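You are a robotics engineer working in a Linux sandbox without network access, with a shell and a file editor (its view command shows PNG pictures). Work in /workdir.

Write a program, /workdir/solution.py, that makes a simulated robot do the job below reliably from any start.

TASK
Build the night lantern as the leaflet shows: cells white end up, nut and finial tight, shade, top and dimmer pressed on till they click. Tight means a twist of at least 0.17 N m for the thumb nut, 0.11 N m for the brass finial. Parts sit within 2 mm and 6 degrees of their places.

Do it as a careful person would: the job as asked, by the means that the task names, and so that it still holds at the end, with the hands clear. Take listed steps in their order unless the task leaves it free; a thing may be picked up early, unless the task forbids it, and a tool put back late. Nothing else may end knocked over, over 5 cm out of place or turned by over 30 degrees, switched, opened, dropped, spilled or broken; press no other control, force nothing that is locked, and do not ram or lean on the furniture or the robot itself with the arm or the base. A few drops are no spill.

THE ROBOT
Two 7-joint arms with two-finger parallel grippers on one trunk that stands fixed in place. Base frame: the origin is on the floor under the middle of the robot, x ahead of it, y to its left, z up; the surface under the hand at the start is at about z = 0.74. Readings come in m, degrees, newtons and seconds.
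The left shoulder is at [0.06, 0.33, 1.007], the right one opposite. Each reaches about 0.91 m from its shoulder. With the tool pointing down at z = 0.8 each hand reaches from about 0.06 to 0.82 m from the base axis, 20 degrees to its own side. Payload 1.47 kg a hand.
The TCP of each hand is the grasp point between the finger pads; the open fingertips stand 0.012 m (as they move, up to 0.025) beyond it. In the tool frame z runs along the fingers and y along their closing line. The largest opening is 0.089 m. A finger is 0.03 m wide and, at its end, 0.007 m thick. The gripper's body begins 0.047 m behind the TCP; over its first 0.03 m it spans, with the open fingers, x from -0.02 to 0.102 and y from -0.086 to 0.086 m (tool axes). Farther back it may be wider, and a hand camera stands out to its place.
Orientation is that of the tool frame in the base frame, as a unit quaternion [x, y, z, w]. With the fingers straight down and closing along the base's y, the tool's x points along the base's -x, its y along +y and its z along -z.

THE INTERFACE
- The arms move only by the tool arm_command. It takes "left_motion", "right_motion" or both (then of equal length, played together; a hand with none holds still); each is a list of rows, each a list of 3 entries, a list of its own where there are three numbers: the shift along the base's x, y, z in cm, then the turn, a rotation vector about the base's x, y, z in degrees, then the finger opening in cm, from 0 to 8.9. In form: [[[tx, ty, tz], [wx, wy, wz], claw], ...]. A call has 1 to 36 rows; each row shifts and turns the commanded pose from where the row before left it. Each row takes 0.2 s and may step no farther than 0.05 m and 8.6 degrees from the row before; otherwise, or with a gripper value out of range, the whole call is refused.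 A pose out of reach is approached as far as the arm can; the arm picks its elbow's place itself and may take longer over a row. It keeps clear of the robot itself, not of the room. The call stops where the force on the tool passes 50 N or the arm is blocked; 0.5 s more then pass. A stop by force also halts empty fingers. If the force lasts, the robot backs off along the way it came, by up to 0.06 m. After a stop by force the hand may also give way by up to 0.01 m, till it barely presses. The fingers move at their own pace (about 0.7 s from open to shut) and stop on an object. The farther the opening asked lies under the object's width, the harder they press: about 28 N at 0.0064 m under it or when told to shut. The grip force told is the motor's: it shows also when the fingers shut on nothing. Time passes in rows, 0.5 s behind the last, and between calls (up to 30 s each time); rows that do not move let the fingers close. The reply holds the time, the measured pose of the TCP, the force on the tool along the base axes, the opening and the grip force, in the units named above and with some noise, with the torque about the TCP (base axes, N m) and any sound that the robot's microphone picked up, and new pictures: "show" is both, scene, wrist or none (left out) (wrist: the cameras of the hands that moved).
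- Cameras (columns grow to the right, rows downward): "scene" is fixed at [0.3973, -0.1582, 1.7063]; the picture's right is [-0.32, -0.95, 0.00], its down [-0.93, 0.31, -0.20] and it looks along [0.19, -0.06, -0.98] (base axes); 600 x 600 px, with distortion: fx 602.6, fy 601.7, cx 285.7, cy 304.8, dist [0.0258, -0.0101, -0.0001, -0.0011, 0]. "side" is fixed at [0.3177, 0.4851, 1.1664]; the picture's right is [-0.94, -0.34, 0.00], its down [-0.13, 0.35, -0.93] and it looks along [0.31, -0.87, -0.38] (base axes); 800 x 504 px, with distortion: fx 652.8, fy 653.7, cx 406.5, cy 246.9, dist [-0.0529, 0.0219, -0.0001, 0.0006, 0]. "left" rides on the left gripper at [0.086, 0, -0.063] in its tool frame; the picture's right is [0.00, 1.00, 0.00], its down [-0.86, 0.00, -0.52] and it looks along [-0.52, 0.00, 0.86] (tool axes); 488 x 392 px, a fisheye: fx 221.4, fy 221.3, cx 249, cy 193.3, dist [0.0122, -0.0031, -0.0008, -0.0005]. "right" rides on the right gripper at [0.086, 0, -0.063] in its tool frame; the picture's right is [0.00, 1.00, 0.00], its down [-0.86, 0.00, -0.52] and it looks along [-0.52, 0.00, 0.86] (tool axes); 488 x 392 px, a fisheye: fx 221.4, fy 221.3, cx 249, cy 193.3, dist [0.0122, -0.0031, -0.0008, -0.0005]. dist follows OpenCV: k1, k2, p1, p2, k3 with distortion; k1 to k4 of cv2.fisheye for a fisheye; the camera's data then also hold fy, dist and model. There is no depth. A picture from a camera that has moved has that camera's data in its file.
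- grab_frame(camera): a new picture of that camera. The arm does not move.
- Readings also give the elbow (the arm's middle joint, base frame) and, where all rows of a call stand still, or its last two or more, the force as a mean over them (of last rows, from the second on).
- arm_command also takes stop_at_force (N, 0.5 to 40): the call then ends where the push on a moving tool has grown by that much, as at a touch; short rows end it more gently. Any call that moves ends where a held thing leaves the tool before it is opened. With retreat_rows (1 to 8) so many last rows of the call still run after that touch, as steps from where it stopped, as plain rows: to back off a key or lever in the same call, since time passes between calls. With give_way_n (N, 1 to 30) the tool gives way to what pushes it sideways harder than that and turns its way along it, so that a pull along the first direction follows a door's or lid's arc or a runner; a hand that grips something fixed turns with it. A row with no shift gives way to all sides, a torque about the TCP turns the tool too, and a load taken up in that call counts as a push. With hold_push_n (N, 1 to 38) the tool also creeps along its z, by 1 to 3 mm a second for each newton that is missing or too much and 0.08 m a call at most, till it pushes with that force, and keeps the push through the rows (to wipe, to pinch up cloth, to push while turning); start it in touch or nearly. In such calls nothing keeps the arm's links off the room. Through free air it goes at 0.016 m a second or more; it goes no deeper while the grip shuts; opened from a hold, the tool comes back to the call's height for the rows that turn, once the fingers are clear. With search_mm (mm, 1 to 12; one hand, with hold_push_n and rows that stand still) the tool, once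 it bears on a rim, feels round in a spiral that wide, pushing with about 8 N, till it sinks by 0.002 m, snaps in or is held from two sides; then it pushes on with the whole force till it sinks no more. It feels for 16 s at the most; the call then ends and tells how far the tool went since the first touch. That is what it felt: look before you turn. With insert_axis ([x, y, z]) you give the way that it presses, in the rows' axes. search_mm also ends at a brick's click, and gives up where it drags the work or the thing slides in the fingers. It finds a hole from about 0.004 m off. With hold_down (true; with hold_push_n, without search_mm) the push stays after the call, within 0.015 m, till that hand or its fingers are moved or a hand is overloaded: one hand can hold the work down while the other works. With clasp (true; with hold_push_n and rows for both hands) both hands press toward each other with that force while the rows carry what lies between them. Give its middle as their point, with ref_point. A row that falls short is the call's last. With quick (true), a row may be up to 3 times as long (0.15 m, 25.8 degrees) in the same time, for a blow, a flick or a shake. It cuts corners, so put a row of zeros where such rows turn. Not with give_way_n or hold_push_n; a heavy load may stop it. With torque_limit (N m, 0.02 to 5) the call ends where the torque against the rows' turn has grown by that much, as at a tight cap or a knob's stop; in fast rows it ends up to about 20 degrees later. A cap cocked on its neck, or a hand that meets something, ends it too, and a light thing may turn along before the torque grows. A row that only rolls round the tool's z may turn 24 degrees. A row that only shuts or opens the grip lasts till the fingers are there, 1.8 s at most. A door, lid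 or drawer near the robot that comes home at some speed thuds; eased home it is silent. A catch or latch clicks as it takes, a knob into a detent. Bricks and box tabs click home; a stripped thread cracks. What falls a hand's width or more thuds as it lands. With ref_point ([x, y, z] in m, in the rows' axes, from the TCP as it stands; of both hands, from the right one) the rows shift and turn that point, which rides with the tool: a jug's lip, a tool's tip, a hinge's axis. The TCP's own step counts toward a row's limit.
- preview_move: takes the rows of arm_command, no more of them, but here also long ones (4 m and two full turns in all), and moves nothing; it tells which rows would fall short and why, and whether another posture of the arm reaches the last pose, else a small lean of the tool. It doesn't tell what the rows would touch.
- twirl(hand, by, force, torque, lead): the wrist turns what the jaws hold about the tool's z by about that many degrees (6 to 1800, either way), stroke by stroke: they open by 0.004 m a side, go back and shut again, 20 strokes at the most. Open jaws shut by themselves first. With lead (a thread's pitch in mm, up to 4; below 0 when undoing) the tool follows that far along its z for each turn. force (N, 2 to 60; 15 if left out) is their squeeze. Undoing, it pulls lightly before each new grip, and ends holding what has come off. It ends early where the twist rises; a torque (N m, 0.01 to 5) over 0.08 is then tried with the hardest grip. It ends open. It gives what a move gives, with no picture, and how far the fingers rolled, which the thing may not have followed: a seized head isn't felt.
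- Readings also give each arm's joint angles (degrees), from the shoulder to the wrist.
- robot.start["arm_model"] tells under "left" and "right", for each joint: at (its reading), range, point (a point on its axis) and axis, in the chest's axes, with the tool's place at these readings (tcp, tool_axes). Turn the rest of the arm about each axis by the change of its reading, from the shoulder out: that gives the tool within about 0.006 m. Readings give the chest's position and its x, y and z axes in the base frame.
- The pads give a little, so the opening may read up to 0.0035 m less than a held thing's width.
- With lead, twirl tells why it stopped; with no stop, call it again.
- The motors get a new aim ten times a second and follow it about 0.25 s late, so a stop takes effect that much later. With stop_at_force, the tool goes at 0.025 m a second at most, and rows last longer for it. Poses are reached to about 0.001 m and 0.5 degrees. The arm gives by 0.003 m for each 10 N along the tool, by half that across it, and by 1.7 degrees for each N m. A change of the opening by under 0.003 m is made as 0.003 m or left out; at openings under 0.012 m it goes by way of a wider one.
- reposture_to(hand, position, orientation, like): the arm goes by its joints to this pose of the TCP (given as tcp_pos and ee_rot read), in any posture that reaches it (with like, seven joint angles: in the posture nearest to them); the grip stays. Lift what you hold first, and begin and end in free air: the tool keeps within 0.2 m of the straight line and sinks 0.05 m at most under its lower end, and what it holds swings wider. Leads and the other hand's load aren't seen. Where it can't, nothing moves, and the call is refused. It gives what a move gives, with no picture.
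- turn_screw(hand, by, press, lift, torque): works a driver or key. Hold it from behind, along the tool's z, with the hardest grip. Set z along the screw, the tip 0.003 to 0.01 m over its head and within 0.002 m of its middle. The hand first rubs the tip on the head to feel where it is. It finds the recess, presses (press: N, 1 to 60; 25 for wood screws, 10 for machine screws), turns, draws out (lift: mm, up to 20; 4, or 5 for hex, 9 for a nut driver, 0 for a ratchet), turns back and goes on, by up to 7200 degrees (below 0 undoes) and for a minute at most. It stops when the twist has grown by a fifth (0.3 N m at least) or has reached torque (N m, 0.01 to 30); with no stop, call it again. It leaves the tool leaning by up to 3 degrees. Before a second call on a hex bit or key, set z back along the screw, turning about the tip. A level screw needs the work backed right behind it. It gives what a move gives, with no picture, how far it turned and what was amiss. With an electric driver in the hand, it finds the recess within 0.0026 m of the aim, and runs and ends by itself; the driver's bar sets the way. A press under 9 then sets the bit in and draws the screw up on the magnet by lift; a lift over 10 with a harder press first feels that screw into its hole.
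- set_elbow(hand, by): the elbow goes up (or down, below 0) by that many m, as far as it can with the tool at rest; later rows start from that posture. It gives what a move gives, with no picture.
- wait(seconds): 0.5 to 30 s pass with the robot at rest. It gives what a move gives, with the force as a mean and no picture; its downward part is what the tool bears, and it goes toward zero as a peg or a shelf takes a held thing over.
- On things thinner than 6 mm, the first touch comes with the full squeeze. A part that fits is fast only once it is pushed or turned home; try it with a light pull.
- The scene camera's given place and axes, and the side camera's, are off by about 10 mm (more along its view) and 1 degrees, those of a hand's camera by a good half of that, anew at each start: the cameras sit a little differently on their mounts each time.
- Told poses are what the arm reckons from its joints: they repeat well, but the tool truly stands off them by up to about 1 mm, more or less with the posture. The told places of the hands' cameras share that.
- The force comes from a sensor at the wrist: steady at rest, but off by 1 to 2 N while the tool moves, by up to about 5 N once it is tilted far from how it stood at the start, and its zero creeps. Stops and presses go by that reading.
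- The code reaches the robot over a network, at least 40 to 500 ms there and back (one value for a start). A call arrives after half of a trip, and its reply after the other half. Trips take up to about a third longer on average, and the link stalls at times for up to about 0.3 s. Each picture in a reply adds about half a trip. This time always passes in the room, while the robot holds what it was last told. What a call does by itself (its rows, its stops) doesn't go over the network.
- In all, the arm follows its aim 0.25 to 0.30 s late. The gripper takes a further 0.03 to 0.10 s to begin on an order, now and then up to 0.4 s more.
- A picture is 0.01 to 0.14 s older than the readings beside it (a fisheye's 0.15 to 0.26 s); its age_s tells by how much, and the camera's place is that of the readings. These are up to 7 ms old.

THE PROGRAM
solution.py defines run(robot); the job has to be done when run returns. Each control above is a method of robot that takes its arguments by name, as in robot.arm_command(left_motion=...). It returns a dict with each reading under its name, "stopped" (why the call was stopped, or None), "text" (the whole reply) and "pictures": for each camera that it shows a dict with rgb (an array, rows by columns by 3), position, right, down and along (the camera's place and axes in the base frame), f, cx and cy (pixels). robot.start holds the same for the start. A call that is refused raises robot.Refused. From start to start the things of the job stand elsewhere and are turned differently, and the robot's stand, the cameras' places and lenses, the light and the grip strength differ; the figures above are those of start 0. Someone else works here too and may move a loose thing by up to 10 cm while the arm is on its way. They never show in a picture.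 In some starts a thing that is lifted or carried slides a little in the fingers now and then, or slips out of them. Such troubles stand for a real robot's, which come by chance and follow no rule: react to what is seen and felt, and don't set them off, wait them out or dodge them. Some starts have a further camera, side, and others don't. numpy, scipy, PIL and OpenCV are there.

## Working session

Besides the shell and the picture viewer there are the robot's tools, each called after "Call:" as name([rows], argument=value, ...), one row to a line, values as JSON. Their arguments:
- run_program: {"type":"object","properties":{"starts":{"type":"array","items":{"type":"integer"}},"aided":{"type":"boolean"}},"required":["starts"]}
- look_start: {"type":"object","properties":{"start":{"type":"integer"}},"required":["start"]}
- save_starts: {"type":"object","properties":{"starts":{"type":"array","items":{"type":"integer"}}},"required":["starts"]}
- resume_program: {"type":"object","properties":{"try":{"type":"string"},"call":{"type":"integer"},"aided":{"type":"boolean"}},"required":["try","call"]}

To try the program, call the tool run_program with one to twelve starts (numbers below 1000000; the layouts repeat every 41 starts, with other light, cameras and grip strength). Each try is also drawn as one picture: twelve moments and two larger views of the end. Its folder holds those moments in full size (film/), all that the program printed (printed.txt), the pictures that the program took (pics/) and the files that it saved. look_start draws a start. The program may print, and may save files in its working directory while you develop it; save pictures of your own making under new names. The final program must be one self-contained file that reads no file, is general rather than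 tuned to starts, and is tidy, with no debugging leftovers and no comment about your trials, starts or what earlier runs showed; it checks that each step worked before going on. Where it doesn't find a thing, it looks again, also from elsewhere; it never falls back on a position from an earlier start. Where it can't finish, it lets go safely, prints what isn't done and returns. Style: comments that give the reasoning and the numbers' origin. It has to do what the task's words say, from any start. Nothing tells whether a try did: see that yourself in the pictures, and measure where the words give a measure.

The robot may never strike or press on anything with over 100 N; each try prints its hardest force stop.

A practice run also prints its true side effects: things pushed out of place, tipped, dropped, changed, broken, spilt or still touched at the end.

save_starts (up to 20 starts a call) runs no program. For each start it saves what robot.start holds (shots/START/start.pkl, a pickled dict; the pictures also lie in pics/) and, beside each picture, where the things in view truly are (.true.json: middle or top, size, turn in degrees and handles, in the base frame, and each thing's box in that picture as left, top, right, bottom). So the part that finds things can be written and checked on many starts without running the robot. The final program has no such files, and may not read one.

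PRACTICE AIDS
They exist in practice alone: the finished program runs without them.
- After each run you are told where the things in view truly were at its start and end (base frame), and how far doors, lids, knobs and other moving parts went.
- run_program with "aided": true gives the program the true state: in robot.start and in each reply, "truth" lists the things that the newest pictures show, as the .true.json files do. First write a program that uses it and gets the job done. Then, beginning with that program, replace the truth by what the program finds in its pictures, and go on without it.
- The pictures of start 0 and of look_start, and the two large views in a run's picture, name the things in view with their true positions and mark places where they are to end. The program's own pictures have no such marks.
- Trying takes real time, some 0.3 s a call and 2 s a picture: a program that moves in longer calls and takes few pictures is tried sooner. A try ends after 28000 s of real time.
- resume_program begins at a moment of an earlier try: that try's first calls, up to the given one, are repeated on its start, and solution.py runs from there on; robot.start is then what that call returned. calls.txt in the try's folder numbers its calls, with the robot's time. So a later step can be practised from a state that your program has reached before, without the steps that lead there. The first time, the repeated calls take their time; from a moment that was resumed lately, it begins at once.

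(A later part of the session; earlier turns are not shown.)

```bash
cd /workdir; cat src/h_arm.py src/i_motion.py
```

```text
OPEN = 0.089


def tool_axes(side, lean=0.0):
    """The tool pointing down with its camera at the bearing `side`; a lean raises the camera."""
    c, s = np.cos(np.radians(lean)), np.sin(np.radians(lean))
    x, z = heading(side) * c + UP * s, heading(side) * s - UP * c
    return np.c_[x, np.cross(z, x), z]


def box_skin(low, high, spacing):
    """Points on the faces of a box."""
    lines = [np.linspace(a, b, 2 + int((b - a) / spacing)) for a, b in zip(low, high)]
    points = np.stack(np.meshgrid(*lines), -1).reshape(-1, 3)
    return points[(np.isclose(points, low) | np.isclose(points, high)).any(1)]


_skins = {}


def hand_skin(opening):
    """Points all over the gripper, in the tool frame."""
    key = round(opening / MM)
    if key not in _skins:
        wide = max(0.055, opening / 2 + 0.042)  # the links: 86 mm as told when open
        body = [((-0.020, -wide, -0.085), (0.020, wide, -0.047)),
                ((-0.060, -0.052, -0.150), (0.040, 0.052, -0.085)),  # housing
                ((0.066, -0.018, -0.082), (0.102, 0.018, -0.047)),  # camera
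                ((0.020, -0.008, -0.120), (0.080, 0.008, -0.070))]  # its bracket
        _skins[key] = np.vstack([box_skin(*b, 5 * MM) for b in finger_boxes(opening)] + [box_skin(*b, 9 * MM) for b in body])
    return _skins[key]


class Kinematics:
    """An arm's joints, from the model that the robot tells."""

    def __init__(self, start, hand):
        model, chest = start["arm_model"][hand], np.array(start["chest position"])
        self.inward = 1 if hand == "right" else -1  # along y; the arms mirror each other
        self.at = np.array(model["at"])
        self.range = np.array(model["range"])
        self.points, self.axes = np.array(model["point"]) + chest, unit(np.array(model["axis"]))
        self.tcp, self.tool = np.array(model["tcp"]) + chest, np.array(model["tool_axes"]).T
        self.shoulder = self.points[0]

    def forward(self, joints):
        """The joints' points and axes, and the tool's position and axes."""
        rotation, shift = np.eye(3), np.zeros(3)
        points, axes = np.empty((7, 3)), np.empty((7, 3))
        for i, change in enumerate(np.radians(joints - self.at)):
            points[i], axes[i] = rotation @ self.points[i] + shift, rotation @ self.axes[i]
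            step = turn(axes[i] * change)
            rotation, shift = step @ rotation, step @ (shift - points[i]) + points[i]
        return points, axes, rotation @ self.tcp + shift, rotation @ self.tool

    def swivel(self, points):
        """Degrees that the elbow leans inward, about the line from shoulder to wrist."""
        line, elbow = unit(points[4] - points[0]), points[3] - points[0]
        up = unit(UP - line * line[2])
        return self.inward * np.degrees(np.arctan2(elbow @ np.cross(up, line), elbow @ up))

    def step(self, joints, position, rotation):
        """Jacobian and pose error at these joints."""
        points, axes, tcp, tool = self.forward(joints)
        jacobian = np.vstack([np.cross(axes, tcp - points).T, axes.T])
        return jacobian, np.r_[position - tcp, cv2.Rodrigues(rotation @ tool.T)[0].ravel()], points, axes

    def solve(self, position, rotation, swivel):
        """Joints for a pose with the elbow at `swivel`, or None."""
        if np.linalg.norm(position - 0.25 * rotation[:, 2] - self.shoulder) > 0.73:
            return None  # the wrist, 0.25 m behind the TCP, is beyond the stretched arm's 0.73 m
        toward = self.inward * bearing(position - self.points[0])
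        # A typical posture for a tool that points down, turned toward the place.
        joints = np.array([toward - 2.2 * swivel, -45, 2.2 * swivel, 90, swivel, 70, 0.0])
        if abs(swivel) < 60:
            joints[[0, 2]] = toward - np.sign(swivel) * 110, np.sign(swivel) * 110
        _, axes, _, tool = self.forward(joints)
        joints[6] = np.degrees(np.arctan2(np.cross(tool[:, 0], rotation[:, 0]) @ axes[6], tool[:, 0] @ rotation[:, 0]))
        for _ in range(25):
            jacobian, error, points, axes = self.step(joints, position, rotation)
            now = self.swivel(points)
            error = np.r_[error, np.radians(swivel - now)]
            if np.abs(error).max() < 1e-4:
                break
            row = np.zeros(7)
            for i in range(4):  # only the first four joints move elbow and wrist
                moved = points.copy()
                moved[i + 1:] += np.cross(axes[i], points[i + 1:] - points[i]) * 1e-4
                row[i] = np.radians(self.swivel(moved) - now) / 1e-4
            jacobian = np.vstack([jacobian, row])
            change = np.linalg.solve(jacobian.T @ jacobian + 1e-5 * np.eye(7), jacobian.T @ error)
            joints = joints + np.degrees(change) * min(1, 0.5 / np.abs(change).max())
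        else:
            return None
        if joints[1] > 0:  # the shoulder gives the same elbow in two ways; changing over takes a wide swing
            joints = joints * [1, -1, 1, 1, 1, 1, 1] + [180, 0, 180, 0, 0, 0, 0]
        return wrap(joints) if self.within(wrap(joints)) else None

    def within(self, joints, margin=10):
        # The elbow is straight at 21 degrees, and within 12 of that it hardly moves the hand;
        # folded beyond 162 the robot refuses the pose.
        return bool((joints > self.range[:, 0] + margin).all() and (joints < self.range[:, 1] - margin).all()
                    and 33 < joints[3] < 162)

    def follow(self, joints, position, rotation, count=8):
        """The postures along a straight move: the arm takes the least turn of its joints."""
        _, _, start, tool = self.forward(joints)
        swing, path = rotvec_of(rotation @ tool.T), []
        for s in np.linspace(0, 1, count + 1)[1:]:
            for _ in range(3):
                jacobian, error, _, _ = self.step(joints, start + s * (position - start), turn(s * swing) @ tool)
                joints = joints + np.degrees(jacobian.T @ np.linalg.solve(jacobian @ jacobian.T + 1e-4 * np.eye(6), error))
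            path.append(joints)
        return path

    def balls(self, joints):
        """Centres and radii of balls that cover the links, as pictures of the arm show them.

        The elbow's housing ends 0.135 m outward of its joint, the wrist's 0.125 m."""
        points, axes, tcp, tool = self.forward(joints)
        shoulder, elbow, wrist = points[0], points[3], points[4]
        out4, out6 = -self.inward * axes[3], -self.inward * axes[5]
        along = axes[4] * np.sign(axes[4] @ (wrist - elbow))
        flange = tcp - tool[:, 2] * 0.17
        chains = [(0.060, [shoulder, points[2]]),
                  (0.050, [elbow - 0.04 * out4, elbow + 0.09 * out4, wrist - 0.22 * along, wrist - 0.15 * along]),
                  (0.036, [wrist - 0.15 * along, wrist - 0.08 * along + 0.085 * out6, wrist + 0.09 * out6]),
                  (0.046, [wrist + 0.075 * out6, wrist - 0.01 * out6, tcp - tool[:, 2] * 0.255, flange])]
        centres = [np.vstack([np.linspace(a, b, 4) for a, b in zip(c, c[1:])]) for _, c in chains]
        return np.vstack(centres), np.concatenate([np.full(len(c), r) for c, (r, _) in zip(centres, chains)])



class Trouble(Exception):
    """A step did not go as planned."""


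class NoWay(Trouble):
    """The arm has no way to a pose; it has touched nothing."""


class Astray(Trouble):
    """A part is not where it was last seen or held."""


class Dropped(Astray):
    """A part has slipped out of the fingers."""


SWIVELS = (50, 62, 38, 74, 26, 10)  # elbow leans to try: inward keeps it off the wall
CARRY_MARGIN = 0.018  # room kept all round on the way from place to place
TALLEST = 0.055  # a loose part may have been moved unseen, so the hand travels as if one stood everywhere


class Arm:
    """One arm: its readings, its moves, and the check that they touch nothing."""

    def __init__(self, robot, hand, room):
        self.robot, self.hand, self.room = robot, hand, room
        self.model = Kinematics(robot.start, hand)
        self.mount = np.zeros(6)
        self.other = None
        self.load = None  # what the fingers hold, as a thing in the tool frame
        self.load_width = 0.0
        self.asked = OPEN
        self.retries = 0  # a step that is tried again is tried in another way
        self.read(robot.start)
        # The arm follows its aim in steps of 1 mm and half a degree. Moves are reckoned from
        # the aim, not from the reading, or these errors would add up.
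        self.aim, self.aim_axes = self.position, self.axes

    def read(self, reply):
        def value(name):
            return np.array(reply[f"{self.hand}_{name}"], float)
        self.position, self.axes = value("tcp_pos"), Rotation.from_quat(value("ee_rot")).as_matrix()
        self.joints, self.force = value("joint angles"), value("contact_force")
        self.opening = float(value("gripper_width"))

    def call(self, control, **arguments):
        try:
            reply = getattr(self.robot, control)(**arguments)
        except self.robot.Refused as refusal:
            raise NoWay(f"the {self.hand} arm refused a move: {refusal}")
        self.read(reply)
        if self.load is not None and self.opening < self.load_width - 6 * MM:
            name, self.load = self.load.name, None
            self.aim, self.aim_axes = self.position, self.axes
            raise Dropped(f"the {name} slipped out of the fingers")
        return reply

    @property
    def side(self):
        return bearing(self.axes[:, 0])

    def carried(self):
        """The load where it is in the room."""
        return Thing(self.load.name, self.position + self.axes @ self.load.position, self.axes @ self.load.rotation, self.load.shape)

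    def take_as_load(self, thing):
        self.load = Thing(thing.name, (thing.position - self.position) @ self.axes, self.axes.T @ thing.rotation, thing.shape)
        self.load_width = self.opening

    def sides(self):
        """Bearings for the camera, those that need the least turn of the wrist first."""
        return sorted(range(0, 360, 15), key=lambda side: self.wrist_turn(side + 100 * self.retries))

    def wrist_turn(self, side):
        return abs((side - 147) % 360 - (self.side - 147) % 360)  # the wrist's stop lies near 147 degrees

    # Straight moves

    def rows(self, shift=np.zeros(3), swing=np.zeros(3), step=0.04, still=0, **options):
        """Shift (m) and turn (rad) in equal rows, then stand for `still` rows."""
        count = int(np.ceil(max(np.linalg.norm(shift) / step, np.linalg.norm(swing) / 0.14)))
        rows = [[(shift * 100 / count).tolist(), np.degrees(swing / count).tolist(), self.asked * 100] for _ in range(count)]
        rows += [[[0, 0, 0], [0, 0, 0], self.asked * 100]] * max(still, 0 if rows else 1)
        for first in range(0, len(rows), 36):
            reply = self.call("arm_command", **{f"{self.hand}_motion": rows[first:first + 36]}, **options)
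            if reply["stopped"]:
                break
        if not reply["stopped"] and "hold_push_n" not in options:
            self.aim, self.aim_axes = self.aim + shift, turn(swing) @ self.aim_axes
            if np.linalg.norm(self.aim - self.position) > 2.5 * MM:  # a push before had left the true aim elsewhere
                self.aim = self.position
        elif "stop_at_force" in options and not swing.any():  # the aim stays on the line
            self.aim = self.aim + unit(shift) * (unit(shift) @ (self.position - self.aim))
        else:
            self.aim, self.aim_axes = self.position, self.axes
        return reply

    def move(self, position, axes=None, **options):
        swing = np.zeros(3) if axes is None else rotvec_of(axes @ self.aim_axes.T)
        return self.rows(position - self.aim, swing * (np.linalg.norm(swing) > 1e-6), **options)

    def go(self, position, axes=None, **options):
        """A straight move through free air."""
        stopped = self.move(position, axes, **options)["stopped"]
        if stopped:
            raise Trouble(f"the {self.hand} arm was stopped: {stopped}")

    def roll(self, degrees, step=22.5, **options):
        """Turn about the tool's own z, clockwise as seen from behind; returns the reply and the turn made."""
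        count, before = int(np.ceil(abs(degrees) / step)), self.axes
        row = [[0, 0, 0], (self.aim_axes[:, 2] * degrees / count).tolist(), self.asked * 100]
        reply = self.call("arm_command", **{f"{self.hand}_motion": [row] * count}, **options)
        self.aim, self.aim_axes = self.position, self.axes
        return reply, degrees / 2 + wrap(bearing(before.T @ self.axes[:, 0]) - degrees / 2)

    def grip(self, opening):
        self.asked = float(np.clip(opening, 0, OPEN))
        return self.rows()

    def look(self):
        """A picture from the hand at rest; the still row outlasts the camera's delay."""
        return self.view_in(self.rows(show="wrist"))

    def view_in(self, reply):
        return View(reply["pictures"][self.hand], self.mount, (self.position, self.axes, self.opening))

    # Room to move

    def skin(self, opening):
        """Points on the hand and its load, and in their middle, so that no post is left to stand up inside them."""
        points = [hand_skin(opening), [0, 0, tip_reach(opening)]]
        return np.vstack(points if self.load is None else points + [self.load.position, self.load.placed(self.load.shape.skin)])

    def lack(self, skin):
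        """How much higher these points have to be for travel."""
        return CARRY_MARGIN - min(self.room.headroom(skin, CARRY_MARGIN), skin[:, 2].min() - TABLE_Z - TALLEST)

    def above(self, position, axes, opening):
        """The lowest place straight above a pose from which the hand can travel."""
        return position + UP * max(0, self.lack(self.skin(opening) @ axes.T + position) + 2 * MM)

    def spare(self, joints, opening, margin, without=()):
        """How much more than the margin the arm at these joints has to spare (m)."""
        _, _, position, axes = self.model.forward(joints)
        skin = self.skin(opening) @ axes.T + position
        centres, radii = self.model.balls(joints)
        links = max(margin, 0.02)  # the links' forms are known less well than the hand's
        gaps = [-self.lack(skin) if margin >= CARRY_MARGIN else self.room.headroom(skin, margin, without),
                self.room.headroom(centres - UP * radii[:, None], 0.05, without) - links,
                skin[:, 1].min() - self.room.wall - margin,
                (centres[:, 1] - radii).min() - self.room.wall - links]
        others, sizes = self.other.model.balls(self.other.joints)
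        others, sizes = np.vstack([others, self.other.position - self.other.axes[:, 2] * 0.06]), np.r_[sizes, 0.11]
        mine, radii = np.vstack([centres, position - axes[:, 2] * 0.06]), np.r_[radii, 0.11]
        gaps.append((np.linalg.norm(mine[:, None] - others, axis=-1) - sizes - radii[:, None]).min() - links)
        return min(gaps)

    def postures(self, position, axes, swivels=SWIVELS):
        for swivel in swivels:
            joints = self.model.solve(position, axes, swivel)
            if joints is not None:
                yield joints

    def posture(self, position, axes, margin=CARRY_MARGIN):
        """Joints for a pose with room to spare, or None."""
        return next((q for q in self.postures(position, axes) if self.spare(q, self.asked, margin) >= 0), None)

    def way_down(self, poses, opening, without=(), lift=0.0):
        """The first of the (position, axes) poses that the hand can sink to from above with the most room.

        Returns its number in the list, the place above it (by `lift` at least) and the joints there."""
        hand = [hand_skin(opening) @ axes.T + position for position, axes in poses]
        postures = {}
        for margin in (0.012, 0.008, 0.004):
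            for i, (position, axes) in enumerate(poses):
                if self.room.headroom(hand[i], margin, without) < 0 or hand[i][:, 1].min() < self.room.wall + margin:
                    continue
                top = self.above(position + UP * lift, axes, opening)
                if i not in postures:
                    postures[i] = [(q, self.model.follow(q, position, axes, count=4)[-1]) for q in self.postures(top, axes)]
                for high, low in postures[i]:
                    if self.model.within(low) and min(self.spare(q, opening, margin, without) for q in (high, low)) >= 0:
                        return i, top, high
        raise NoWay("the hand has no room to get down there")

    def roll_room(self, way, opening, without):
        """How far the hand can roll from here in one way (1 or -1), in degrees."""
        joints, degrees = self.joints, 0.0
        while degrees < 315:
            joints = self.model.follow(joints, self.position, self.axes @ about_z(way * (degrees + 22.5)), count=2)[-1]
            if not self.model.within(joints) or self.spare(joints, opening, 0.008, without) < 0:
                break
            degrees += 22.5
        return degrees

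    def rise(self):
        """Straight up to the height for travel."""
        for _ in range(2):  # the first move after a push falls short
            top = self.above(self.aim, self.aim_axes, max(self.asked, self.opening))
            if top[2] > self.aim[2] + 2.5 * MM:
                self.go(top)

    def route(self, goal):
        """Postures through which the arm gets to the goal by turning its joints evenly."""
        def spare(joints):
            return self.spare(joints, max(self.asked, self.opening), CARRY_MARGIN)

        def free(a, b):
            count = 2 + int(np.abs(b - a).max() / 3)
            least = min(0, spare(a), spare(b)) - 1 * MM  # a tight end may be left the way it lies
            return all(spare(q) >= least for q in np.linspace(a, b, count + 1)[1:-1])

        if free(self.joints, goal):
            return [goal]
        ends = [self.model.forward(q)[2:] for q in (self.joints, goal)]
        random = np.random.default_rng(self.retries)
        from_here, to_goal = [], []
        for attempt in range(150):
            # Ways by one or two places in between, at first close to the direct one.
            position, axes = ends[attempt % 2]
            spread = min(0.2, 0.03 + 0.003 * attempt)
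            position = position + random.uniform(0, 0.6) * (ends[1 - attempt % 2][0] - position)
            position = position + random.uniform([-1, -0.4 * self.model.inward, 0], [0.4, self.model.inward, 1]) * spread
            via = self.posture(position, tool_axes(bearing(axes[:, 0]) + random.uniform(-600, 600) * spread))
            if via is None:
                continue
            first, last = free(self.joints, via), free(via, goal)
            if first and last:
                return [via, goal]
            for a, b in [(via, q) for q in to_goal[-4:] if first] + [(q, via) for q in from_here[-4:] if last]:
                if free(a, b):
                    return [a, b, goal]
            from_here += [via] * first
            to_goal += [via] * last
        raise NoWay(f"no free way for the {self.hand} arm")

    def travel(self, position, axes, joints=None):
        """Go to a pose by the joints: rows would let the elbow drift toward the wall."""
        joints = self.posture(position, axes) if joints is None else joints
        if joints is None:
            raise NoWay(f"the {self.hand} hand has no room at {position.round(3)}")
        route = self.route(joints)
        poses = [self.model.forward(q)[2:] for q in route[:-1]] + [(position, axes)]
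        for q, (place, tool) in zip(route, poses):
            reply = self.call("reposture_to", hand=self.hand, position=place.tolist(),
                              orientation=Rotation.from_matrix(tool).as_quat().tolist(), like=q.tolist())
            self.aim, self.aim_axes = (self.position, self.axes) if reply["stopped"] else (place, tool)
            if reply["stopped"]:
                raise Trouble(f"the {self.hand} arm was stopped: {reply['stopped']}")
```

```bash
cd /workdir; cat src/j_survey.py src/k_handle.py
```

```text
CAMERA = np.array([0.086, 0.0, -0.063])  # the hand camera in the tool frame, as told
PLAIN_FOOT = Shape(SHAPES["foot"].solids[0])  # without pin and sockets, while its turn is unknown
SEEN = 0.15  # edge contrast of a part that is there: a good fit gives 0.25 to 0.55, bare mat about 0


class Scout:
    """Takes the right hand's camera round the table and keeps the room's map up to date."""

    def __init__(self, arm, first_views):
        self.arm, self.room = arm, arm.room
        self.first_views = first_views
        self.lantern = []  # the foot and what has been put on it
        self.search = None  # the last tour's colour maps
        self.dropped = False  # whether anything has fallen
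        self.room.chart(first_views, doubt=0.015)

    @property
    def foot(self):
        return self.lantern[0]

    @property
    def loose(self):
        return [t for t in self.room.things if t not in self.lantern]

    @property
    def middle(self):
        """The middle of the clear part of the mat, between the wall, the leaflet and the other kit."""
        return np.array([self.room.front + 0.355, self.room.wall + 0.34, TABLE_Z])

    @property
    def occluders(self):
        return self.room.things + ([self.arm.carried()] if self.arm.load else [])

    def view_from(self, eye, sides, lean=0.0):
        """A picture from `eye` or, where the arm has no room there, from higher up and nearer to the middle."""
        arm = self.arm
        for retreat in np.arange(0, 0.2, 0.015):
            for side in sides:
                axes = tool_axes(side, lean)
                position = eye + retreat * (unit((self.middle - eye) * [1, 1, 0]) + UP * 0.6) - axes @ CAMERA
                top = arm.above(position, axes, max(arm.asked, arm.opening))
                joints = arm.posture(top, axes) if top[2] - position[2] < 0.05 else None
                if joints is not None:
                    try:
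                        arm.travel(top, axes, joints)
                        return arm.look()
                    except NoWay:
                        continue
        raise NoWay(f"the camera cannot get near {eye.round(2)}")

    def overhead(self, point, side):
        """A picture from straight above: there an error in height does not shift what is seen."""
        return self.view_from(point + UP * 0.115, side + np.array([0, 45, -45, 90, -90, 180]))

    def tour(self, spread):
        """Pictures from all round the kit, looking inward: each spot shows in three or more."""
        middle, views = self.middle, []
        for side in sorted((180, 225, 270, 315, 0, 45, 90, 118), key=lambda s: (s - 147) % 360, reverse=0 < self.arm.side < 147):
            way = heading(side) / np.abs(heading(side)).max() ** 0.5
            try:
                views.append(self.view_from(middle + way * [0.15, 0.21, 0] * spread + UP * 0.25, [side], lean=15))
            except NoWay:
                continue
            if not self.lantern:  # the first map grows as the hand goes
                self.room.chart(self.first_views + views, doubt=0.015)
        return views

    def survey(self, names, spread=1.0):
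        """Find the lantern and the named loose parts."""
        room, views, first = self.room, self.tour(spread), not self.lantern
        search = Search(room, views)
        marks = [thing for name in ("foot", "barrel", "filter") for thing, _ in search.peaks(name, 1)]
        if not marks or marks[0].name != "foot":
            raise Astray("the foot is not to be seen")
        foot = marks[0]
        foot.shape = PLAIN_FOOT
        if first:
            for slack in (0.02, 0.008, 0):  # the camera's told place is off by up to 15 mm
                calibrate(views, marks, slack)
        snap(foot, views, slides(8 * MM))
        refine(foot, views)
        moved = first or np.linalg.norm(foot.position - self.foot.position) > 3 * MM
        if first:
            self.lantern = [Thing("foot", foot.position)]
        self.shift_lantern(foot.position, self.foot.rotation)
        room.chart(views)
        self.search = Search(room, views)
        parts = self.search.parts(names, self.lantern)
        if self.dropped:  # from afar, a part that lies upside down would pass for a standing one
            parts = [p for p in parts if any(t.name == p.name and np.linalg.norm(t.position - p.position) < 3 * MM for t in self.loose)]
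        room.explain(self.lantern + parts)
        if moved:
            self.measure_foot(views, fit_camera=first)

    def examine(self, name, spot):
        """Look at a spot from three sides; returns the merit of the part's best fit there, and that fit."""
        views = [self.view_from(spot + heading(side) * 0.06 + UP * 0.15, side + np.array([0, 30, -30]))
                 for side in sorted((210, 330, 90), key=self.arm.wrist_turn)]
        merit, part = best_rest(name, spot, views, self.room.things)
        note("examine", name, part.middle / MM, part.tilt, bearing(part.axis), merit)
        return merit, part

    def hunt(self, name, spots):
        """Find a part that the tour did not show standing at its old place."""
        fits = []
        for spot in spots:
            try:
                fits.append(self.examine(name, spot))
            except NoWay:
                continue
            if fits[-1][0] > 0.25:
                break
        merit, part = max(fits, key=lambda fit: fit[0], default=(0, None))
        if merit < 0.12:
            raise Astray(f"the {name} is not to be seen")
        self.room.explain(self.room.things + [part])
        return part

    def shift_lantern(self, position, rotation):
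        """Take the foot to be at this pose, with all that is on it."""
        was = self.foot.copy()
        for part in self.lantern:
            part.position = position + rotation @ was.local(part.position)
            part.rotation = rotation @ was.rotation.T @ part.rotation

    def measure_foot(self, views=(), fit_camera=False):
        """Find how the foot is turned. Looks from three sides also pin down the camera's mount."""
        foot = Thing("foot", self.foot.position, shape=PLAIN_FOOT)
        above = foot.position + UP * max(t.position[2] + t.shape.height - TABLE_Z - 0.04 for t in self.lantern)
        close = [self.overhead(above, side) for side in sorted((210, 330, 90), key=self.arm.wrist_turn)]
        views, on_axis = list(views) + close, [t for t in self.lantern[1:] if t.name not in ("cell", "dimmer")]
        snap(foot, views, slides(3 * MM), self.lantern[1:])
        refine(foot, views, ON_TABLE, self.lantern[1:])
        # The sockets tell the turn but for a third of a circle, and the pin tells which third.
        marks = [("pin", PIN * MM + UP * 0.016)] + [("socket", at * MM + UP * 0.0352) for at in SOCKETS]
        marks += [(t.name, self.foot.local(t.position)) for t in self.lantern[1:] if t not in on_axis]

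        def match(degrees):
            turned = (Thing(name, foot.position + about_z(degrees) @ at) for name, at in marks)
            return sum(outline.contrast(disc_of(1.5)).max() / (3 if mark.name in ("socket", "cell") else 1)
                       for mark in turned for outline in outlines_of(mark, close, on_axis))
        foot = Thing("foot", foot.position, about_z(max(range(0, 360, 2), key=match)))
        for _ in range(3 * fit_camera):
            calibrate(views, [foot] + self.loose)
        refine(foot, views, ON_TABLE_TURNING, self.lantern[1:])
        note("foot", foot.position / MM, bearing(foot.rotation[:, 0]))
        self.shift_lantern(foot.position, foot.rotation)

    def sight(self, thing, side, point=None):
        """Measure a thing's place anew from above it; returns the picture."""
        point = np.r_[thing.middle[:2], thing.placed(thing.shape.skin)[:, 2].max()] if point is None else point
        for other_side in (side, side + 100):  # from one side the hand's shadow may drown it
            view, trial = self.overhead(point, other_side), thing.copy()
            others = [t for t in self.occluders if t is not thing]
            snap(trial, [view], slides(5 * MM), others)
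            contrast = refine(trial, [view], ON_TABLE_TURNING, others)
            note("sight", thing.name, (trial.position - thing.position)[:2] / MM, contrast)
            if contrast > SEEN:
                if thing is self.foot:
                    self.shift_lantern(trial.position, trial.rotation)
                thing.position, thing.rotation = trial.position, trial.rotation
                return view
        raise Astray(f"the {thing.name} is not where it was")

    def easy(self, places):
        """Where the upright hand can work turned any way, at any height of the lantern (from the arm's model)."""
        reach = np.linalg.norm((places - self.arm.model.shoulder)[..., :2], axis=-1)
        return (reach > 0.32) & (reach < 0.645) & (places[..., 1] > self.room.wall + 0.135)

    def free_spots(self, radius, near):
        """Bare places in easy reach for a thing of this radius: the nearest ones with a finger's room round them."""
        room = self.room
        bare = cv2.distanceTransform(np.uint8(room.heights(0) == 0), cv2.DIST_L2, 5) * room.CELL - radius
        grid = room.grid()
        usable = self.easy(grid) & (bare > 0.01) & (grid[..., 0] > room.front + radius + 0.03)
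        spots, costs = grid[usable], (np.linalg.norm(grid - near, axis=-1) + 10 * np.maximum(0, 0.03 - bare))[usable]
        while len(spots):
            best = spots[np.argmin(costs)]
            yield best
            apart = np.linalg.norm(spots - best, axis=1) > 0.03
            spots, costs = spots[apart], costs[apart]

    def is_bare(self, spot, radius, side):
        """Look whether nothing has been put on a spot."""
        view = self.overhead(spot + UP * 0.04, side)
        points = spot + np.c_[disc_of(radius / (2 * MM)) * 2 * MM, np.zeros(len(disc_of(radius / (2 * MM))))]
        points = points[view.shows(points, self.occluders)]
        coloured = (view.sample(view.tints, view.pixels(points)).max(1) > 0.6).sum() if len(points) else 0
        note("bare", len(points), coloured)
        return coloured < 15  # a cell's end covers 40 of these points


FINGER_ROOM = 0.012  # the fingers open this much wider than the part that they go round
RELEASE = 0.008  # and this much to let go of it
LIFT = TALLEST + CARRY_MARGIN + 2 * MM  # from the table to the height for travel


class Handler:
    """Picks parts up, watches them in the fingers and sets them down."""

    def __init__(self, arm, scout):
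        self.arm, self.scout, self.room = arm, scout, arm.room

    @staticmethod
    def grasp(thing, side, lean=0.0, offset=0.0):
        """The tool's pose that has the part's axis 4 mm behind the fingertips and `offset` along the tool's x."""
        fit, axes = FITS[thing.name], tool_axes(side, lean)
        point, (sine, cosine) = thing.placed(UP * (fit.tips + 0.004)), np.abs(axes[2, [0, 2]])
        room = point[2] - TABLE_Z - 0.002 - 0.004 * cosine  # the fingers stay 2 mm off the table
        if lean:  # they take a low part near their low corner
            offset = -np.sign(lean) * np.clip(0.015 - room / sine, 0, 0.011)
        lift = max(0, (0.015 - abs(offset)) * sine - room)
        return point + UP * lift - axes @ [offset, 0, tip_reach(fit.width) - 0.004], axes

    @staticmethod
    def opening_for(thing):
        return FINGER_ROOM + (2 * thing.shape.radius if thing.tilt > 5 else FITS[thing.name].width)

    def plan_grasp(self, thing, leans, offset):
        for lean in leans:
            sides = self.arm.sides()
            if 5 < thing.tilt < 175:  # across its axis, and so that leaning the other way raises it
                sides = [bearing(thing.axis) + 180 * (lean > 0)]
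            poses = [self.grasp(thing, side, lean, offset) for side in sides]
            try:
                i, top, joints = self.arm.way_down(poses, self.opening_for(thing), [thing], LIFT)
                return sides[i], lean, top, joints
            except NoWay:
                continue
        raise NoWay(f"the hand cannot get at the {thing.name}")

    def pick(self, thing, leans=(0,), offset=0.0):
        arm = self.arm
        side, lean, _, _ = self.plan_grasp(thing, leans, offset)
        arm.grip(self.opening_for(thing))
        self.scout.sight(thing, side)
        side, lean, top, joints = self.plan_grasp(thing, leans, offset)
        position, axes = self.grasp(thing, side, lean, offset)
        arm.travel(top, axes, joints)
        self.take(thing, position)
        arm.rise()

    def take(self, thing, position):
        """Sink to a position with the fingers round the thing, and close them."""
        arm = self.arm
        if arm.move(position, stop_at_force=4)["stopped"]:
            if arm.force[1] > 2:  # a push from the wall's side
                self.room.nearer += 4 * MM
            raise Astray(f"the fingers met something at the {thing.name}")
        self.close_on(thing)

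    def close_on(self, thing):
        arm = self.arm
        arm.grip(0)
        note("grip", thing.name, round(arm.side), round(angle_between(arm.axes[:, 2], -UP) / 5) * 5, arm.opening / MM)
        if not FITS[thing.name].width - 4 * MM < arm.opening < 2 * thing.shape.radius + 2 * MM:  # the pads give by up to 3.5 mm
            raise Astray(f"the fingers did not close on the {thing.name}")
        # They have pushed it to their middle.
        thing.position = thing.position - arm.axes[:, 1] * ((thing.position - arm.position) @ arm.axes[:, 1])
        self.room.things = [t for t in self.room.things if t is not thing]
        arm.take_as_load(thing)

    def check_slide(self):
        """Look whether the load has slid along the fingers, and take that into its pose."""
        arm, view = self.arm, self.arm.look()
        way = np.r_[arm.axes[:, 2], 0, 0, 0][None]  # one picture cannot tell this from a slide across
        near, far = arm.carried(), arm.carried()
        snap(far, [view], np.arange(-18, 19)[:, None] * MM * way, self.room.things)
        contrasts = [refine(thing, [view], way, self.room.things) for thing in (near, far)]
        # Another edge behind it must not be taken for it, nor grain for the black dimmer.
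        seen = far if contrasts[1] > max(0.2, 1.25 * contrasts[0]) else near
        slide = (seen.position - arm.carried().position) @ arm.axes[:, 2]
        note("in hand", slide / MM, contrasts)
        if abs(slide) > 1.5 * MM:  # the fit's own scatter
            arm.load.position[2] += slide

    def let_go(self):
        """Open the fingers and return the part where it was held."""
        arm = self.arm
        if arm.force[2] > 2:  # or the hand would spring down
            arm.rows(still=5, hold_push_n=1)
        thing, arm.load = arm.carried(), None
        arm.grip(arm.load_width + RELEASE)
        arm.aim, arm.aim_axes = arm.position, arm.axes
        self.room.things.append(thing)
        return thing

    def set_down(self, near):
        """Put the load on a bare spot in easy reach, as upright as the hand can lean."""
        arm, scout = self.arm, self.scout
        radius, axis = arm.load.shape.radius, arm.load.axis
        upright = np.degrees(np.arctan2(axis[0], -axis[2]))  # the lean at which it would stand
        leans = [lean for lean in np.linspace(upright, 0, 1 + int(abs(upright) / 8)) if -41 < lean < 66]
        for lean, spot in product(leans, islice(scout.free_spots(radius, near), 10)):
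            try:
                (_, axes), _, _ = self.plan_set_down(spot, lean)
                if scout.is_bare(spot, radius + 0.01, bearing(axes[:, 0])):
                    self.check_slide()
                    (position, axes), top, joints = self.plan_set_down(spot, lean)
                    arm.travel(top, axes, joints)
                    break
            except NoWay:
                continue
        else:
            raise NoWay(f"no place to set the {arm.load.name} down")
        if not arm.move(position + UP * 0.004, stop_at_force=3)["stopped"]:
            arm.move(position - UP * 0.016, step=1.5 * MM, stop_at_force=3)
        thing = self.let_go()
        fall = thing.position[2] - TABLE_Z
        note("set down", thing.name, lean, thing.tilt, fall / MM)
        settled = thing.name == "foot" or thing.tilt < 5 and fall < 5 * MM
        if settled:
            thing.position[2], thing.rotation = TABLE_Z, about_z(bearing(thing.rotation[:, 0]))
        if thing.name == "foot":
            scout.lantern = [thing]
        arm.rise()
        if thing.name == "foot":
            scout.measure_foot()
        if settled:
            return thing
        self.room.things.remove(thing)
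        return scout.hunt(thing.name, [np.r_[thing.middle[:2], TABLE_Z]])

    def plan_set_down(self, spot, lean):
        """The pose in which the load, or a leaning finger first, is about to touch the table, and the way to it."""
        arm, axes = self.arm, tool_axes(0, lean)
        lowest = (arm.skin(arm.load_width) @ axes[2]).min()
        if (arm.load.placed(arm.load.shape.skin) @ axes[2]).min() - lowest > 0.018:
            raise NoWay("it would fall too far")
        poses = []
        for side in arm.sides():
            axes = tool_axes(side, lean)
            poses.append((np.r_[(spot - axes @ arm.load.middle)[:2], TABLE_Z + MM - lowest], axes))
        i, top, joints = arm.way_down(poses, arm.load_width + RELEASE)
        return poses[i], top, joints

    def bring_closer(self, thing):
        """Move a part that the upright hand cannot take or work on, leaning the hand as little as will do."""
        self.pick(thing, leans=(0, 15, -15, 25, -25, 35, -35, 50))
        return self.set_down(thing.position)

    def stand_up(self, thing):
        """Take a fallen part with the hand leaning one way, and put it down leaning the other."""
        self.pick(thing, leans=(-35, 60, -25, 50, -15, 35, 0, 15))
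        return self.set_down(thing.position)
```

```bash
cd /workdir; cat src/l_build.py
```

```text
# Where to try when a part lands on a rim, in the tool's x and y (mm). The parts have 0.55 to
# 1 mm of play; the fingers centre them along y, so x comes first.
PECKS = [(0, 0), (0.8, 0), (-0.8, 0), (0, 0.8), (0, -0.8), (1.3, 0.7), (-1.3, -0.7), (1.3, -0.7), (-1.3, 0.7)]
TIGHT = {"nut": 0.17, "finial": 0.11}  # N m, as the task gives them
PITCH, TURNS = 1 * MM, 6  # of both threads
LOOSE = ("lower", "let fall")  # parts that only lie in their places
PATIENCE = 10  # troubles in a row with one part before the job is given up


class Builder:
    """Puts the lantern together with the right hand."""

    def __init__(self, robot):
        self.room = Room()
        self.arm, self.left = Arm(robot, "right", self.room), Arm(robot, "left", self.room)
        self.arm.other, self.left.other = self.left, self.arm
        self.scout = Scout(self.arm, [arm.view_in(robot.start) for arm in (self.arm, self.left)])
        self.handler = Handler(self.arm, self.scout)
        self.done = 0  # steps of the leaflet

    @property
    def to_do(self):
        return [name for name, _ in STEPS[self.done:]]

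    def missing(self, name):
        """Whether fewer such parts are known to be on the table than are still needed."""
        return sum(t.name == name for t in self.scout.loose) < self.to_do.count(name)

    def build(self):
        scout, room = self.scout, self.room
        self.left.travel(np.array([0.33, 0.42, 1.08]), tool_axes(270))  # out of the right arm's way
        troubles, look_round = 0, True
        while self.to_do and troubles < PATIENCE:
            name, at = STEPS[self.done]
            self.arm.retries = troubles
            try:
                self.clear_hand()
                if look_round:
                    scout.survey(self.to_do, spread=(1.0, 1.0, 0.6, 1.25)[troubles % 4])
                    note("survey", len(scout.loose), len(self.to_do), self.arm.mount / MM)
                    look_round = False
                if len(scout.lantern) == 1 and not scout.easy(scout.foot.position):
                    self.handler.bring_closer(scout.foot)  # the hand could not work all round it there
                if not (troubles and self.missing(name) and self.resume(name, at)):
                    self.mount(name, at)
                self.done, troubles = self.done + 1, 0
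            except Trouble as trouble:
                print(f"{name}: {trouble}")
                troubles, look_round = troubles + 1, look_round or isinstance(trouble, Astray)
                scout.dropped |= isinstance(trouble, Dropped)
                if scout.lantern:  # the part may be left on the lantern, as high as its rim
                    room.things = [t for t in room.things if t in scout.lantern or gap(t, scout.foot) > -0.01]
                    room.unsure = [Thing(name, scout.foot.placed(at * MM + UP * FITS[name].entry))]

    def clear_hand(self):
        """Get the hand empty and up to the height for travel, whatever it was doing."""
        arm = self.arm
        if arm.load is not None and arm.load.name != "foot" and gap(arm.carried(), self.scout.foot) < 0 and self.holds():
            self.room.things.remove(self.handler.let_go())  # pulling harder would lift the lantern
        if arm.load is None and arm.asked == 0:
            arm.grip(arm.opening + RELEASE)
        arm.rise()
        if arm.load is not None:
            self.handler.set_down(arm.position)

    def withdraw(self):
        """Leave the hand empty and well clear of everything."""
        arm = self.arm
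        with suppress(Trouble):
            self.clear_hand()
        with suppress(Trouble):
            if arm.load is not None:  # no good place was found for it: put it down where it is
                arm.rows(-UP * (self.height + 0.01), step=5 * MM, stop_at_force=3)
                self.handler.let_go()
                arm.rise()
        with suppress(Trouble):
            arm.travel(np.array([0.38, self.room.wall + 0.25, 1.05]), tool_axes(arm.side))

    def stances(self, name, at):
        """The (side, offset) pairs with which the fingers keep clear of what is on the lantern."""
        foot = self.scout.foot
        if name == "collar":  # the fingers end beside the dimmer, not on it
            pin = bearing(foot.rotation @ PIN)
            return [(side, 0.0) for side in self.arm.sides() if abs(wrap(side - pin, 180)) < 45]
        if not at.any():
            return [(side, 0.0) for side in self.arm.sides()]
        # Cells and dimmer are held near the fingers' inner edge, away from the other cells and the barrel.
        outward = bearing(foot.rotation @ at)
        offset, leeway = (7 * MM, (0, 8, -8)) if name == "cell" else (5 * MM, (0, 15, -15, 30, -30))
        return [(outward + flip + degrees, offset if flip else -offset) for flip in (0, 180) for degrees in leeway]

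    def plan_stance(self, part, at, offset=None):
        """How the hand stands to hold the part at its place: side, offset, the place above and the joints there."""
        stances = [s for s in self.stances(part.name, at) if offset in (None, s[1])]
        poses = [Handler.grasp(part, side, offset=shift) for side, shift in stances]
        i, top, joints = self.arm.way_down(poses, FITS[part.name].width + FINGER_ROOM, self.scout.lantern + [part])
        return *stances[i], top, joints

    def seated(self, name, at):
        """The part where it belongs. What guides it may itself stand a little off the foot's axis."""
        fit, scout = FITS[name], self.scout
        guide = next(t for t in scout.lantern if t.name == fit.onto)
        return Thing(name, np.r_[guide.placed(at * MM)[:2], TABLE_Z + fit.seat])

    def sight_lantern(self, name, at, side):
        scout, fit = self.scout, FITS[name]
        view = scout.sight(scout.foot, side, scout.foot.placed(at * MM + UP * fit.entry))
        guide = next(t for t in scout.lantern if t.name == fit.onto)
        if guide is not scout.foot:
            seen = guide.copy()
            contrast = refine(seen, [view], ON_TABLE, [t for t in scout.occluders if t is not guide])
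            note("guide", (seen.position - guide.position)[:2] / MM, (seen.position - scout.foot.position)[:2] / MM, contrast)
            if contrast > SEEN:
                guide.position = seen.position
        return view

    def mount(self, name, at):
        """Fetch a part and put it on."""
        arm = self.arm
        note("MOUNT", name)
        self.room.unsure = []
        _, offset, _, _ = self.plan_stance(self.seated(name, at), at)
        self.fetch(name, offset)
        side, _, _, _ = self.plan_stance(self.seated(name, at), at, offset)
        self.sight_lantern(name, at, side)
        seat = self.seated(name, at)
        side, _, top, joints = self.plan_stance(seat, at, offset)
        arm.travel(top, tool_axes(side), joints)
        self.enter(seat)
        self.finish(seat)

    def resume(self, name, at):
        """After a trouble the part may be on the lantern already; then finish it from there."""
        arm, scout, fit = self.arm, self.scout, FITS[name]
        side = self.stances(name, at)[0][0]
        views = [self.sight_lantern(name, at, side)]
        seat = self.seated(name, at)
        top = seat.position + UP * (fit.entry - fit.seat + seat.shape.height)
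        views += [scout.view_from(top + heading(s) * 0.08 + UP * 0.12, [s]) for s in (side, side + 110)]
        part = seat.copy()
        snap(part, views, np.arange(-2 * MM, fit.entry - fit.seat + 4 * MM, MM)[:, None] * np.eye(6)[2], scout.lantern)
        snap(part, views, slides(4 * MM), scout.lantern)
        contrast, share = refine(part, views, np.eye(6)[:5], scout.lantern), coat_share(part, views, scout.lantern)
        note("on lantern", name, (part.position - seat.position) / MM, part.tilt, contrast, share)
        self.room.unsure = []
        if contrast < SEEN or share < 0.25:
            return False
        if fit.finish in LOOSE and np.linalg.norm(part.position - seat.position) < 2.5 * MM:
            scout.lantern.append(seat)
            self.room.things.append(seat)
            return True
        self.room.things.append(part)
        side, offset, top, joints = self.plan_stance(part, at)
        arm.grip(fit.width + FINGER_ROOM)
        arm.travel(top, tool_axes(side), joints)
        self.handler.take(part, Handler.grasp(part, side, offset=offset)[0])
        if not self.is_in(fit):
            raise Trouble("it lies on the rim")
        self.finish(seat)
        return True

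    def finish(self, seat):
        """Take a part that has entered home, and let go of it."""
        arm, finish = self.arm, FITS[seat.name].finish
        {"lower": self.lower, "let fall": self.lower, "press": self.press, "screw": self.screw}[finish](seat)
        part = self.handler.let_go()
        part.position, part.rotation = seat.position, seat.rotation
        arm.rise()
        if finish in LOOSE:  # the others have clicked or got tight
            self.inspect(part)
        self.scout.lantern.append(part)

    def fetch(self, name, offset):
        scout, handler = self.scout, self.handler
        if self.missing(name):
            part = scout.hunt(name, scout.search.blobs(name, 4))
        else:
            part = min((t for t in scout.loose if t.name == name), key=lambda t: np.linalg.norm(t.position - self.arm.model.shoulder))
        for _ in range(4):  # from upside down it takes two turns, and it may topple again
            if part.tilt > 5:
                part = handler.stand_up(part)
                continue
            try:
                handler.plan_grasp(part, (0,), offset)
            except NoWay:
                part = handler.bring_closer(part)
            else:
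                return handler.pick(part, offset=offset)
        raise Trouble("it cannot be taken upright")

    @property
    def height(self):
        """The load's underside above the table."""
        return self.arm.carried().position[2] - TABLE_Z

    def bring(self, point, **options):
        """Move the load's underside to a point."""
        return self.arm.move(point - self.arm.aim_axes @ self.arm.load.position, **options)

    def enter(self, seat):
        """Get the load past the rim that it has to clear."""
        arm, fit = self.arm, FITS[seat.name]
        self.handler.check_slide()
        if not fit.lowest < arm.load.position[2] - tip_reach(fit.width) < fit.highest:
            raise Trouble("it has slid in the fingers")
        entry = seat.position + UP * (fit.entry - fit.seat)
        for x, y in PECKS:
            place = entry + arm.aim_axes @ [x * MM, y * MM, 0]
            if self.bring(place + UP * 0.005, stop_at_force=3)["stopped"]:
                raise Trouble("it met something on the way down")
            if self.bring(place - UP * 0.005, step=1 * MM, stop_at_force=2.5)["stopped"]:
                if seat.name == "dimmer" and not self.is_in(fit):
                    arm.rows(still=6, hold_push_n=8, search_mm=3)  # this push would tip a wider or taller part in the fingers
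                else:
                    arm.rows(still=3, hold_push_n=3)  # a chamfer may still draw it in
            note("peck", x, y, (arm.carried().position - entry) / MM, arm.force)
            if self.is_in(fit):
                return
            arm.go(arm.aim + UP * (fit.entry + 0.007 - self.height))
        raise Trouble("it does not go in")

    def is_in(self, fit):
        """A thread takes hold as soon as it is met; any other part has to sink past its rim."""
        return self.holds() if fit.finish == "screw" else self.height < fit.entry - 0.002

    def holds(self):
        """Whether the load resists a pull of 3.5 N; the foot weighs 8.6 N."""
        arm, before = self.arm, self.height
        for _ in range(20):  # the arm springs by 0.7 mm for each newton, and it may be pushing still
            arm.rows(UP * 1.5 * MM, still=2)
            if self.height > before + 2 * MM or arm.force[2] < -3.5:
                break
        note("pull", (self.height - before) / MM, self.height / MM, arm.force)
        return self.height < before + 2 * MM

    def lower(self, seat):
        arm, fit = self.arm, FITS[seat.name]
        # Over the collar's seat the palm would meet the post, so the collar falls the last 5 mm.
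        end = fit.seat + 0.005 if fit.finish == "let fall" else fit.seat
        arm.rows(UP * (end - self.height - (0.003 if fit.finish == "lower" else 0)), step=3 * MM, stop_at_force=4)
        note("lowered", self.height / MM - end / MM, arm.force)
        if abs(self.height - end) > 0.002:
            raise Trouble("it stopped short of its seat")

    def press(self, seat):
        arm = self.arm
        for force in (12, 18, 24, 30):
            reply = arm.rows(still=6, hold_push_n=force)
            note("press", force, self.height / MM - FITS[seat.name].seat / MM, arm.force, "snap" in reply["text"])
            if "snap" in reply["text"]:
                return
        if not self.holds():  # the click may have come earlier
            raise Trouble("it did not click")

    def screw(self, seat):
        """Run it down in long strokes, then tighten it slowly while pressing the foot onto the table."""
        arm, turned = self.arm, 0.0
        if arm.roll_room(1, arm.load_width, self.scout.lantern) < 45:
            self.regrip(seat, arm.carried().position[2] - seat.position[2])
        while True:
            reply, degrees = self.stroke(315, hold_push_n=4, torque_limit=0.1)
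            turned += degrees
            note("stroke", degrees, turned, self.height / MM, reply["right_moment"], reply["stopped"])
            if reply["stopped"]:
                break
            if turned > 1.5 * TURNS * 360:
                raise Trouble("it turns without getting tight")
            self.regrip(seat, PITCH * max(0, TURNS - turned / 360))
        for push in (14, 18, 22):
            self.regrip(seat, 0)
            reply, degrees = self.stroke(108, step=3, hold_push_n=push, torque_limit=1.5 * TIGHT[seat.name])
            note("tighten", degrees, self.height / MM, reply["right_moment"], reply["stopped"])
            if "torque" in (reply["stopped"] or ""):
                return
        raise Trouble("it does not get tight")

    def stroke(self, most, **options):
        arm = self.arm
        room = arm.roll_room(1, arm.load_width, self.scout.lantern)
        if not room:
            raise NoWay("the wrist has no room to turn")
        return arm.roll(min(most, room), **options)

    def regrip(self, seat, height):
        """Let go, turn the hand back and take hold again; steps of 45 degrees land on the nut's flats."""
        arm, part = self.arm, self.handler.let_go()
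        part.position, part.rotation = seat.position + UP * height, seat.rotation
        arm.go(*Handler.grasp(part, arm.side))
        back = arm.roll_room(-1, arm.asked, self.scout.lantern + [part]) // 45 * 45
        if back:
            arm.roll(-back)
            arm.go(*Handler.grasp(part, arm.side))
        self.handler.close_on(part)

    def inspect(self, part):
        """Look whether a part that has been let go lies in its place."""
        seen, view = part.copy(), self.arm.look()
        others = [t for t in self.room.things if t is not part]
        snap(seen, [view], np.arange(-4, 20)[:, None] * MM * np.eye(6)[2], others)
        contrast = refine(seen, [view], np.eye(6)[[2]], others)
        note("inspect", part.name, (seen.position - part.position)[2] / MM, contrast)
        if contrast < SEEN or seen.position[2] > part.position[2] + 3 * MM:
            raise Trouble("it does not lie in its place")


def run(robot):
    builder = Builder(robot)
    try:
        builder.build()
    except Trouble as trouble:
        print(trouble)
    finally:
        builder.withdraw()
    print(f"Not done: {', '.join(builder.to_do)}." if builder.to_do else "The lantern is built.")
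```

Call:
run_program(starts=[16,18], aided=true)

```text
start 16: the program ran to its end; ended at 496 s after 225 calls; force stops 0; side effects: none; picture: runs/019_start16/film.png
truly, at the start (base frame, m): lantern foot middle [0.458, -0.243, 0.783], turned 81.0 degrees; green cell middle [0.372, 0.01, 0.765], turned 98.0 degrees; green cell middle [0.415, -0.138, 0.765], turned -58.0 degrees; green cell middle [0.462, -0.108, 0.765], turned -73.0 degrees; battery barrel middle [0.657, -0.078, 0.766], turned -101.0 degrees; brass collar middle [0.351, 0.092, 0.746], turned 169.0 degrees; light plate middle [0.547, 0.017, 0.747], turned -106.0 degrees; amber filter middle [0.7, -0.158, 0.757], turned 10.0 degrees; thumb nut middle [0.576, -0.194, 0.748], turned -147.0 degrees; lantern shade middle [0.343, -0.341, 0.766], turned 12.0 degrees; lantern top middle [0.555, -0.086, 0.753], turned 154.0 degrees; brass finial middle [0.681, -0.329, 0.754], turned 2.0 degrees; dimmer cap middle [0.641, -0.252, 0.747], turned -23.0 degrees; foremast middle [0.575, 0.165, 0.771], turned -90.0 degrees; anchor winch middle [0.475, 0.165, 0.747], turned -90.0 degrees; deck crane middle [0.475, 0.25, 0.755], turned -90.0 degrees
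truly, at the end (base frame, m): lantern foot middle [0.369, -0.23, 0.783], turned 84.0 degrees; green cell middle [0.593, -0.336, 0.747], turned 126.0 degrees; green cell middle [0.434, 0.011, 0.747], turned -55.0 degrees; green cell middle [0.419, -0.106, 0.747], turned -166.0 degrees; battery barrel middle [0.663, -0.076, 0.766], turned -103.0 degrees; brass collar middle [0.351, 0.092, 0.746], turned 169.0 degrees; light plate middle [0.547, 0.017, 0.747], turned -106.0 degrees; amber filter middle [0.741, -0.243, 0.759], turned 91.0 degrees; thumb nut middle [0.549, -0.208, 0.748], turned -41.0 degrees; lantern shade middle [0.38, -0.342, 0.766], turned 11.0 degrees; lantern top middle [0.608, -0.096, 0.753], turned 153.0 degrees; brass finial middle [0.615, -0.29, 0.754], turned 142.0 degrees; dimmer cap middle [0.638, -0.173, 0.747], turned -35.0 degrees; crane tower middle [0.475, 0.33, 0.755], turned -90.0 degrees; model hull middle [0.565, 0.406, 0.802], turned -90.0 degrees; deck crane middle [0.475, 0.25, 0.755], turned -90.0 degrees
shade the right hand has no room at [ 0.77 -0.39  0.89]
barrel the right hand has no room at [ 0.74 -0.06  0.87]

start 18: the program ran to its end; ended at 533 s after 225 calls; force stops 0; side effects: none; picture: runs/019_start18/film.png
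truly, at the start (base frame, m): lantern foot middle [0.577, -0.163, 0.783], turned -92.0 degrees; green cell middle [0.351, -0.098, 0.765], turned -108.0 degrees; green cell middle [0.47, -0.14, 0.765], turned -76.0 degrees; green cell middle [0.369, -0.149, 0.765], turned 63.0 degrees; battery barrel middle [0.482, 0.06, 0.766], turned -161.0 degrees; brass collar middle [0.428, -0.081, 0.746], turned -1.0 degrees; light plate middle [0.712, -0.163, 0.747], turned 90.0 degrees; amber filter middle [0.418, -0.21, 0.757], turned -86.0 degrees; thumb nut middle [0.384, -0.274, 0.748], turned 91.0 degrees; lantern shade middle [0.62, -0.418, 0.766], turned -28.0 degrees; lantern top middle [0.525, -0.31, 0.753], turned 9.0 degrees; brass finial middle [0.638, -0.257, 0.754], turned 49.0 degrees; dimmer cap middle [0.56, 0.037, 0.747], turned -163.0 degrees; anchor winch middle [0.475, 0.165, 0.747], turned -90.0 degrees; foremast middle [0.575, 0.165, 0.771], turned -90.0 degrees; deck crane middle [0.475, 0.25, 0.755], turned -90.0 degrees
truly, at the end (base frame, m): lantern foot middle [0.577, -0.163, 0.783], turned -92.0 degrees; green cell middle [0.66, -0.386, 0.747], turned 147.0 degrees; green cell middle [0.615, -0.052, 0.747], turned -126.0 degrees; green cell middle [0.368, -0.15, 0.765], turned 63.0 degrees; battery barrel middle [0.523, 0.027, 0.766], turned -162.0 degrees; brass collar middle [0.428, -0.081, 0.746], turned -1.0 degrees; light plate middle [0.712, -0.163, 0.747], turned 90.0 degrees; amber filter middle [0.407, -0.14, 0.757], turned -84.0 degrees; thumb nut middle [0.434, -0.342, 0.748], turned 93.0 degrees; lantern shade middle [0.487, -0.249, 0.766], turned -35.0 degrees; lantern top middle [0.521, -0.325, 0.753], turned 8.0 degrees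; brass finial middle [0.64, -0.254, 0.754], turned 35.0 degrees; dimmer cap middle [0.565, -0.038, 0.748], turned 104.0 degrees; anchor winch middle [0.475, 0.165, 0.747], turned -90.0 degrees; crane tower middle [0.475, 0.33, 0.755], turned -90.0 degrees; foremast middle [0.575, 0.165, 0.771], turned -90.0 degrees
cell the right hand has no room at [ 0.71 -0.03  0.87]
```

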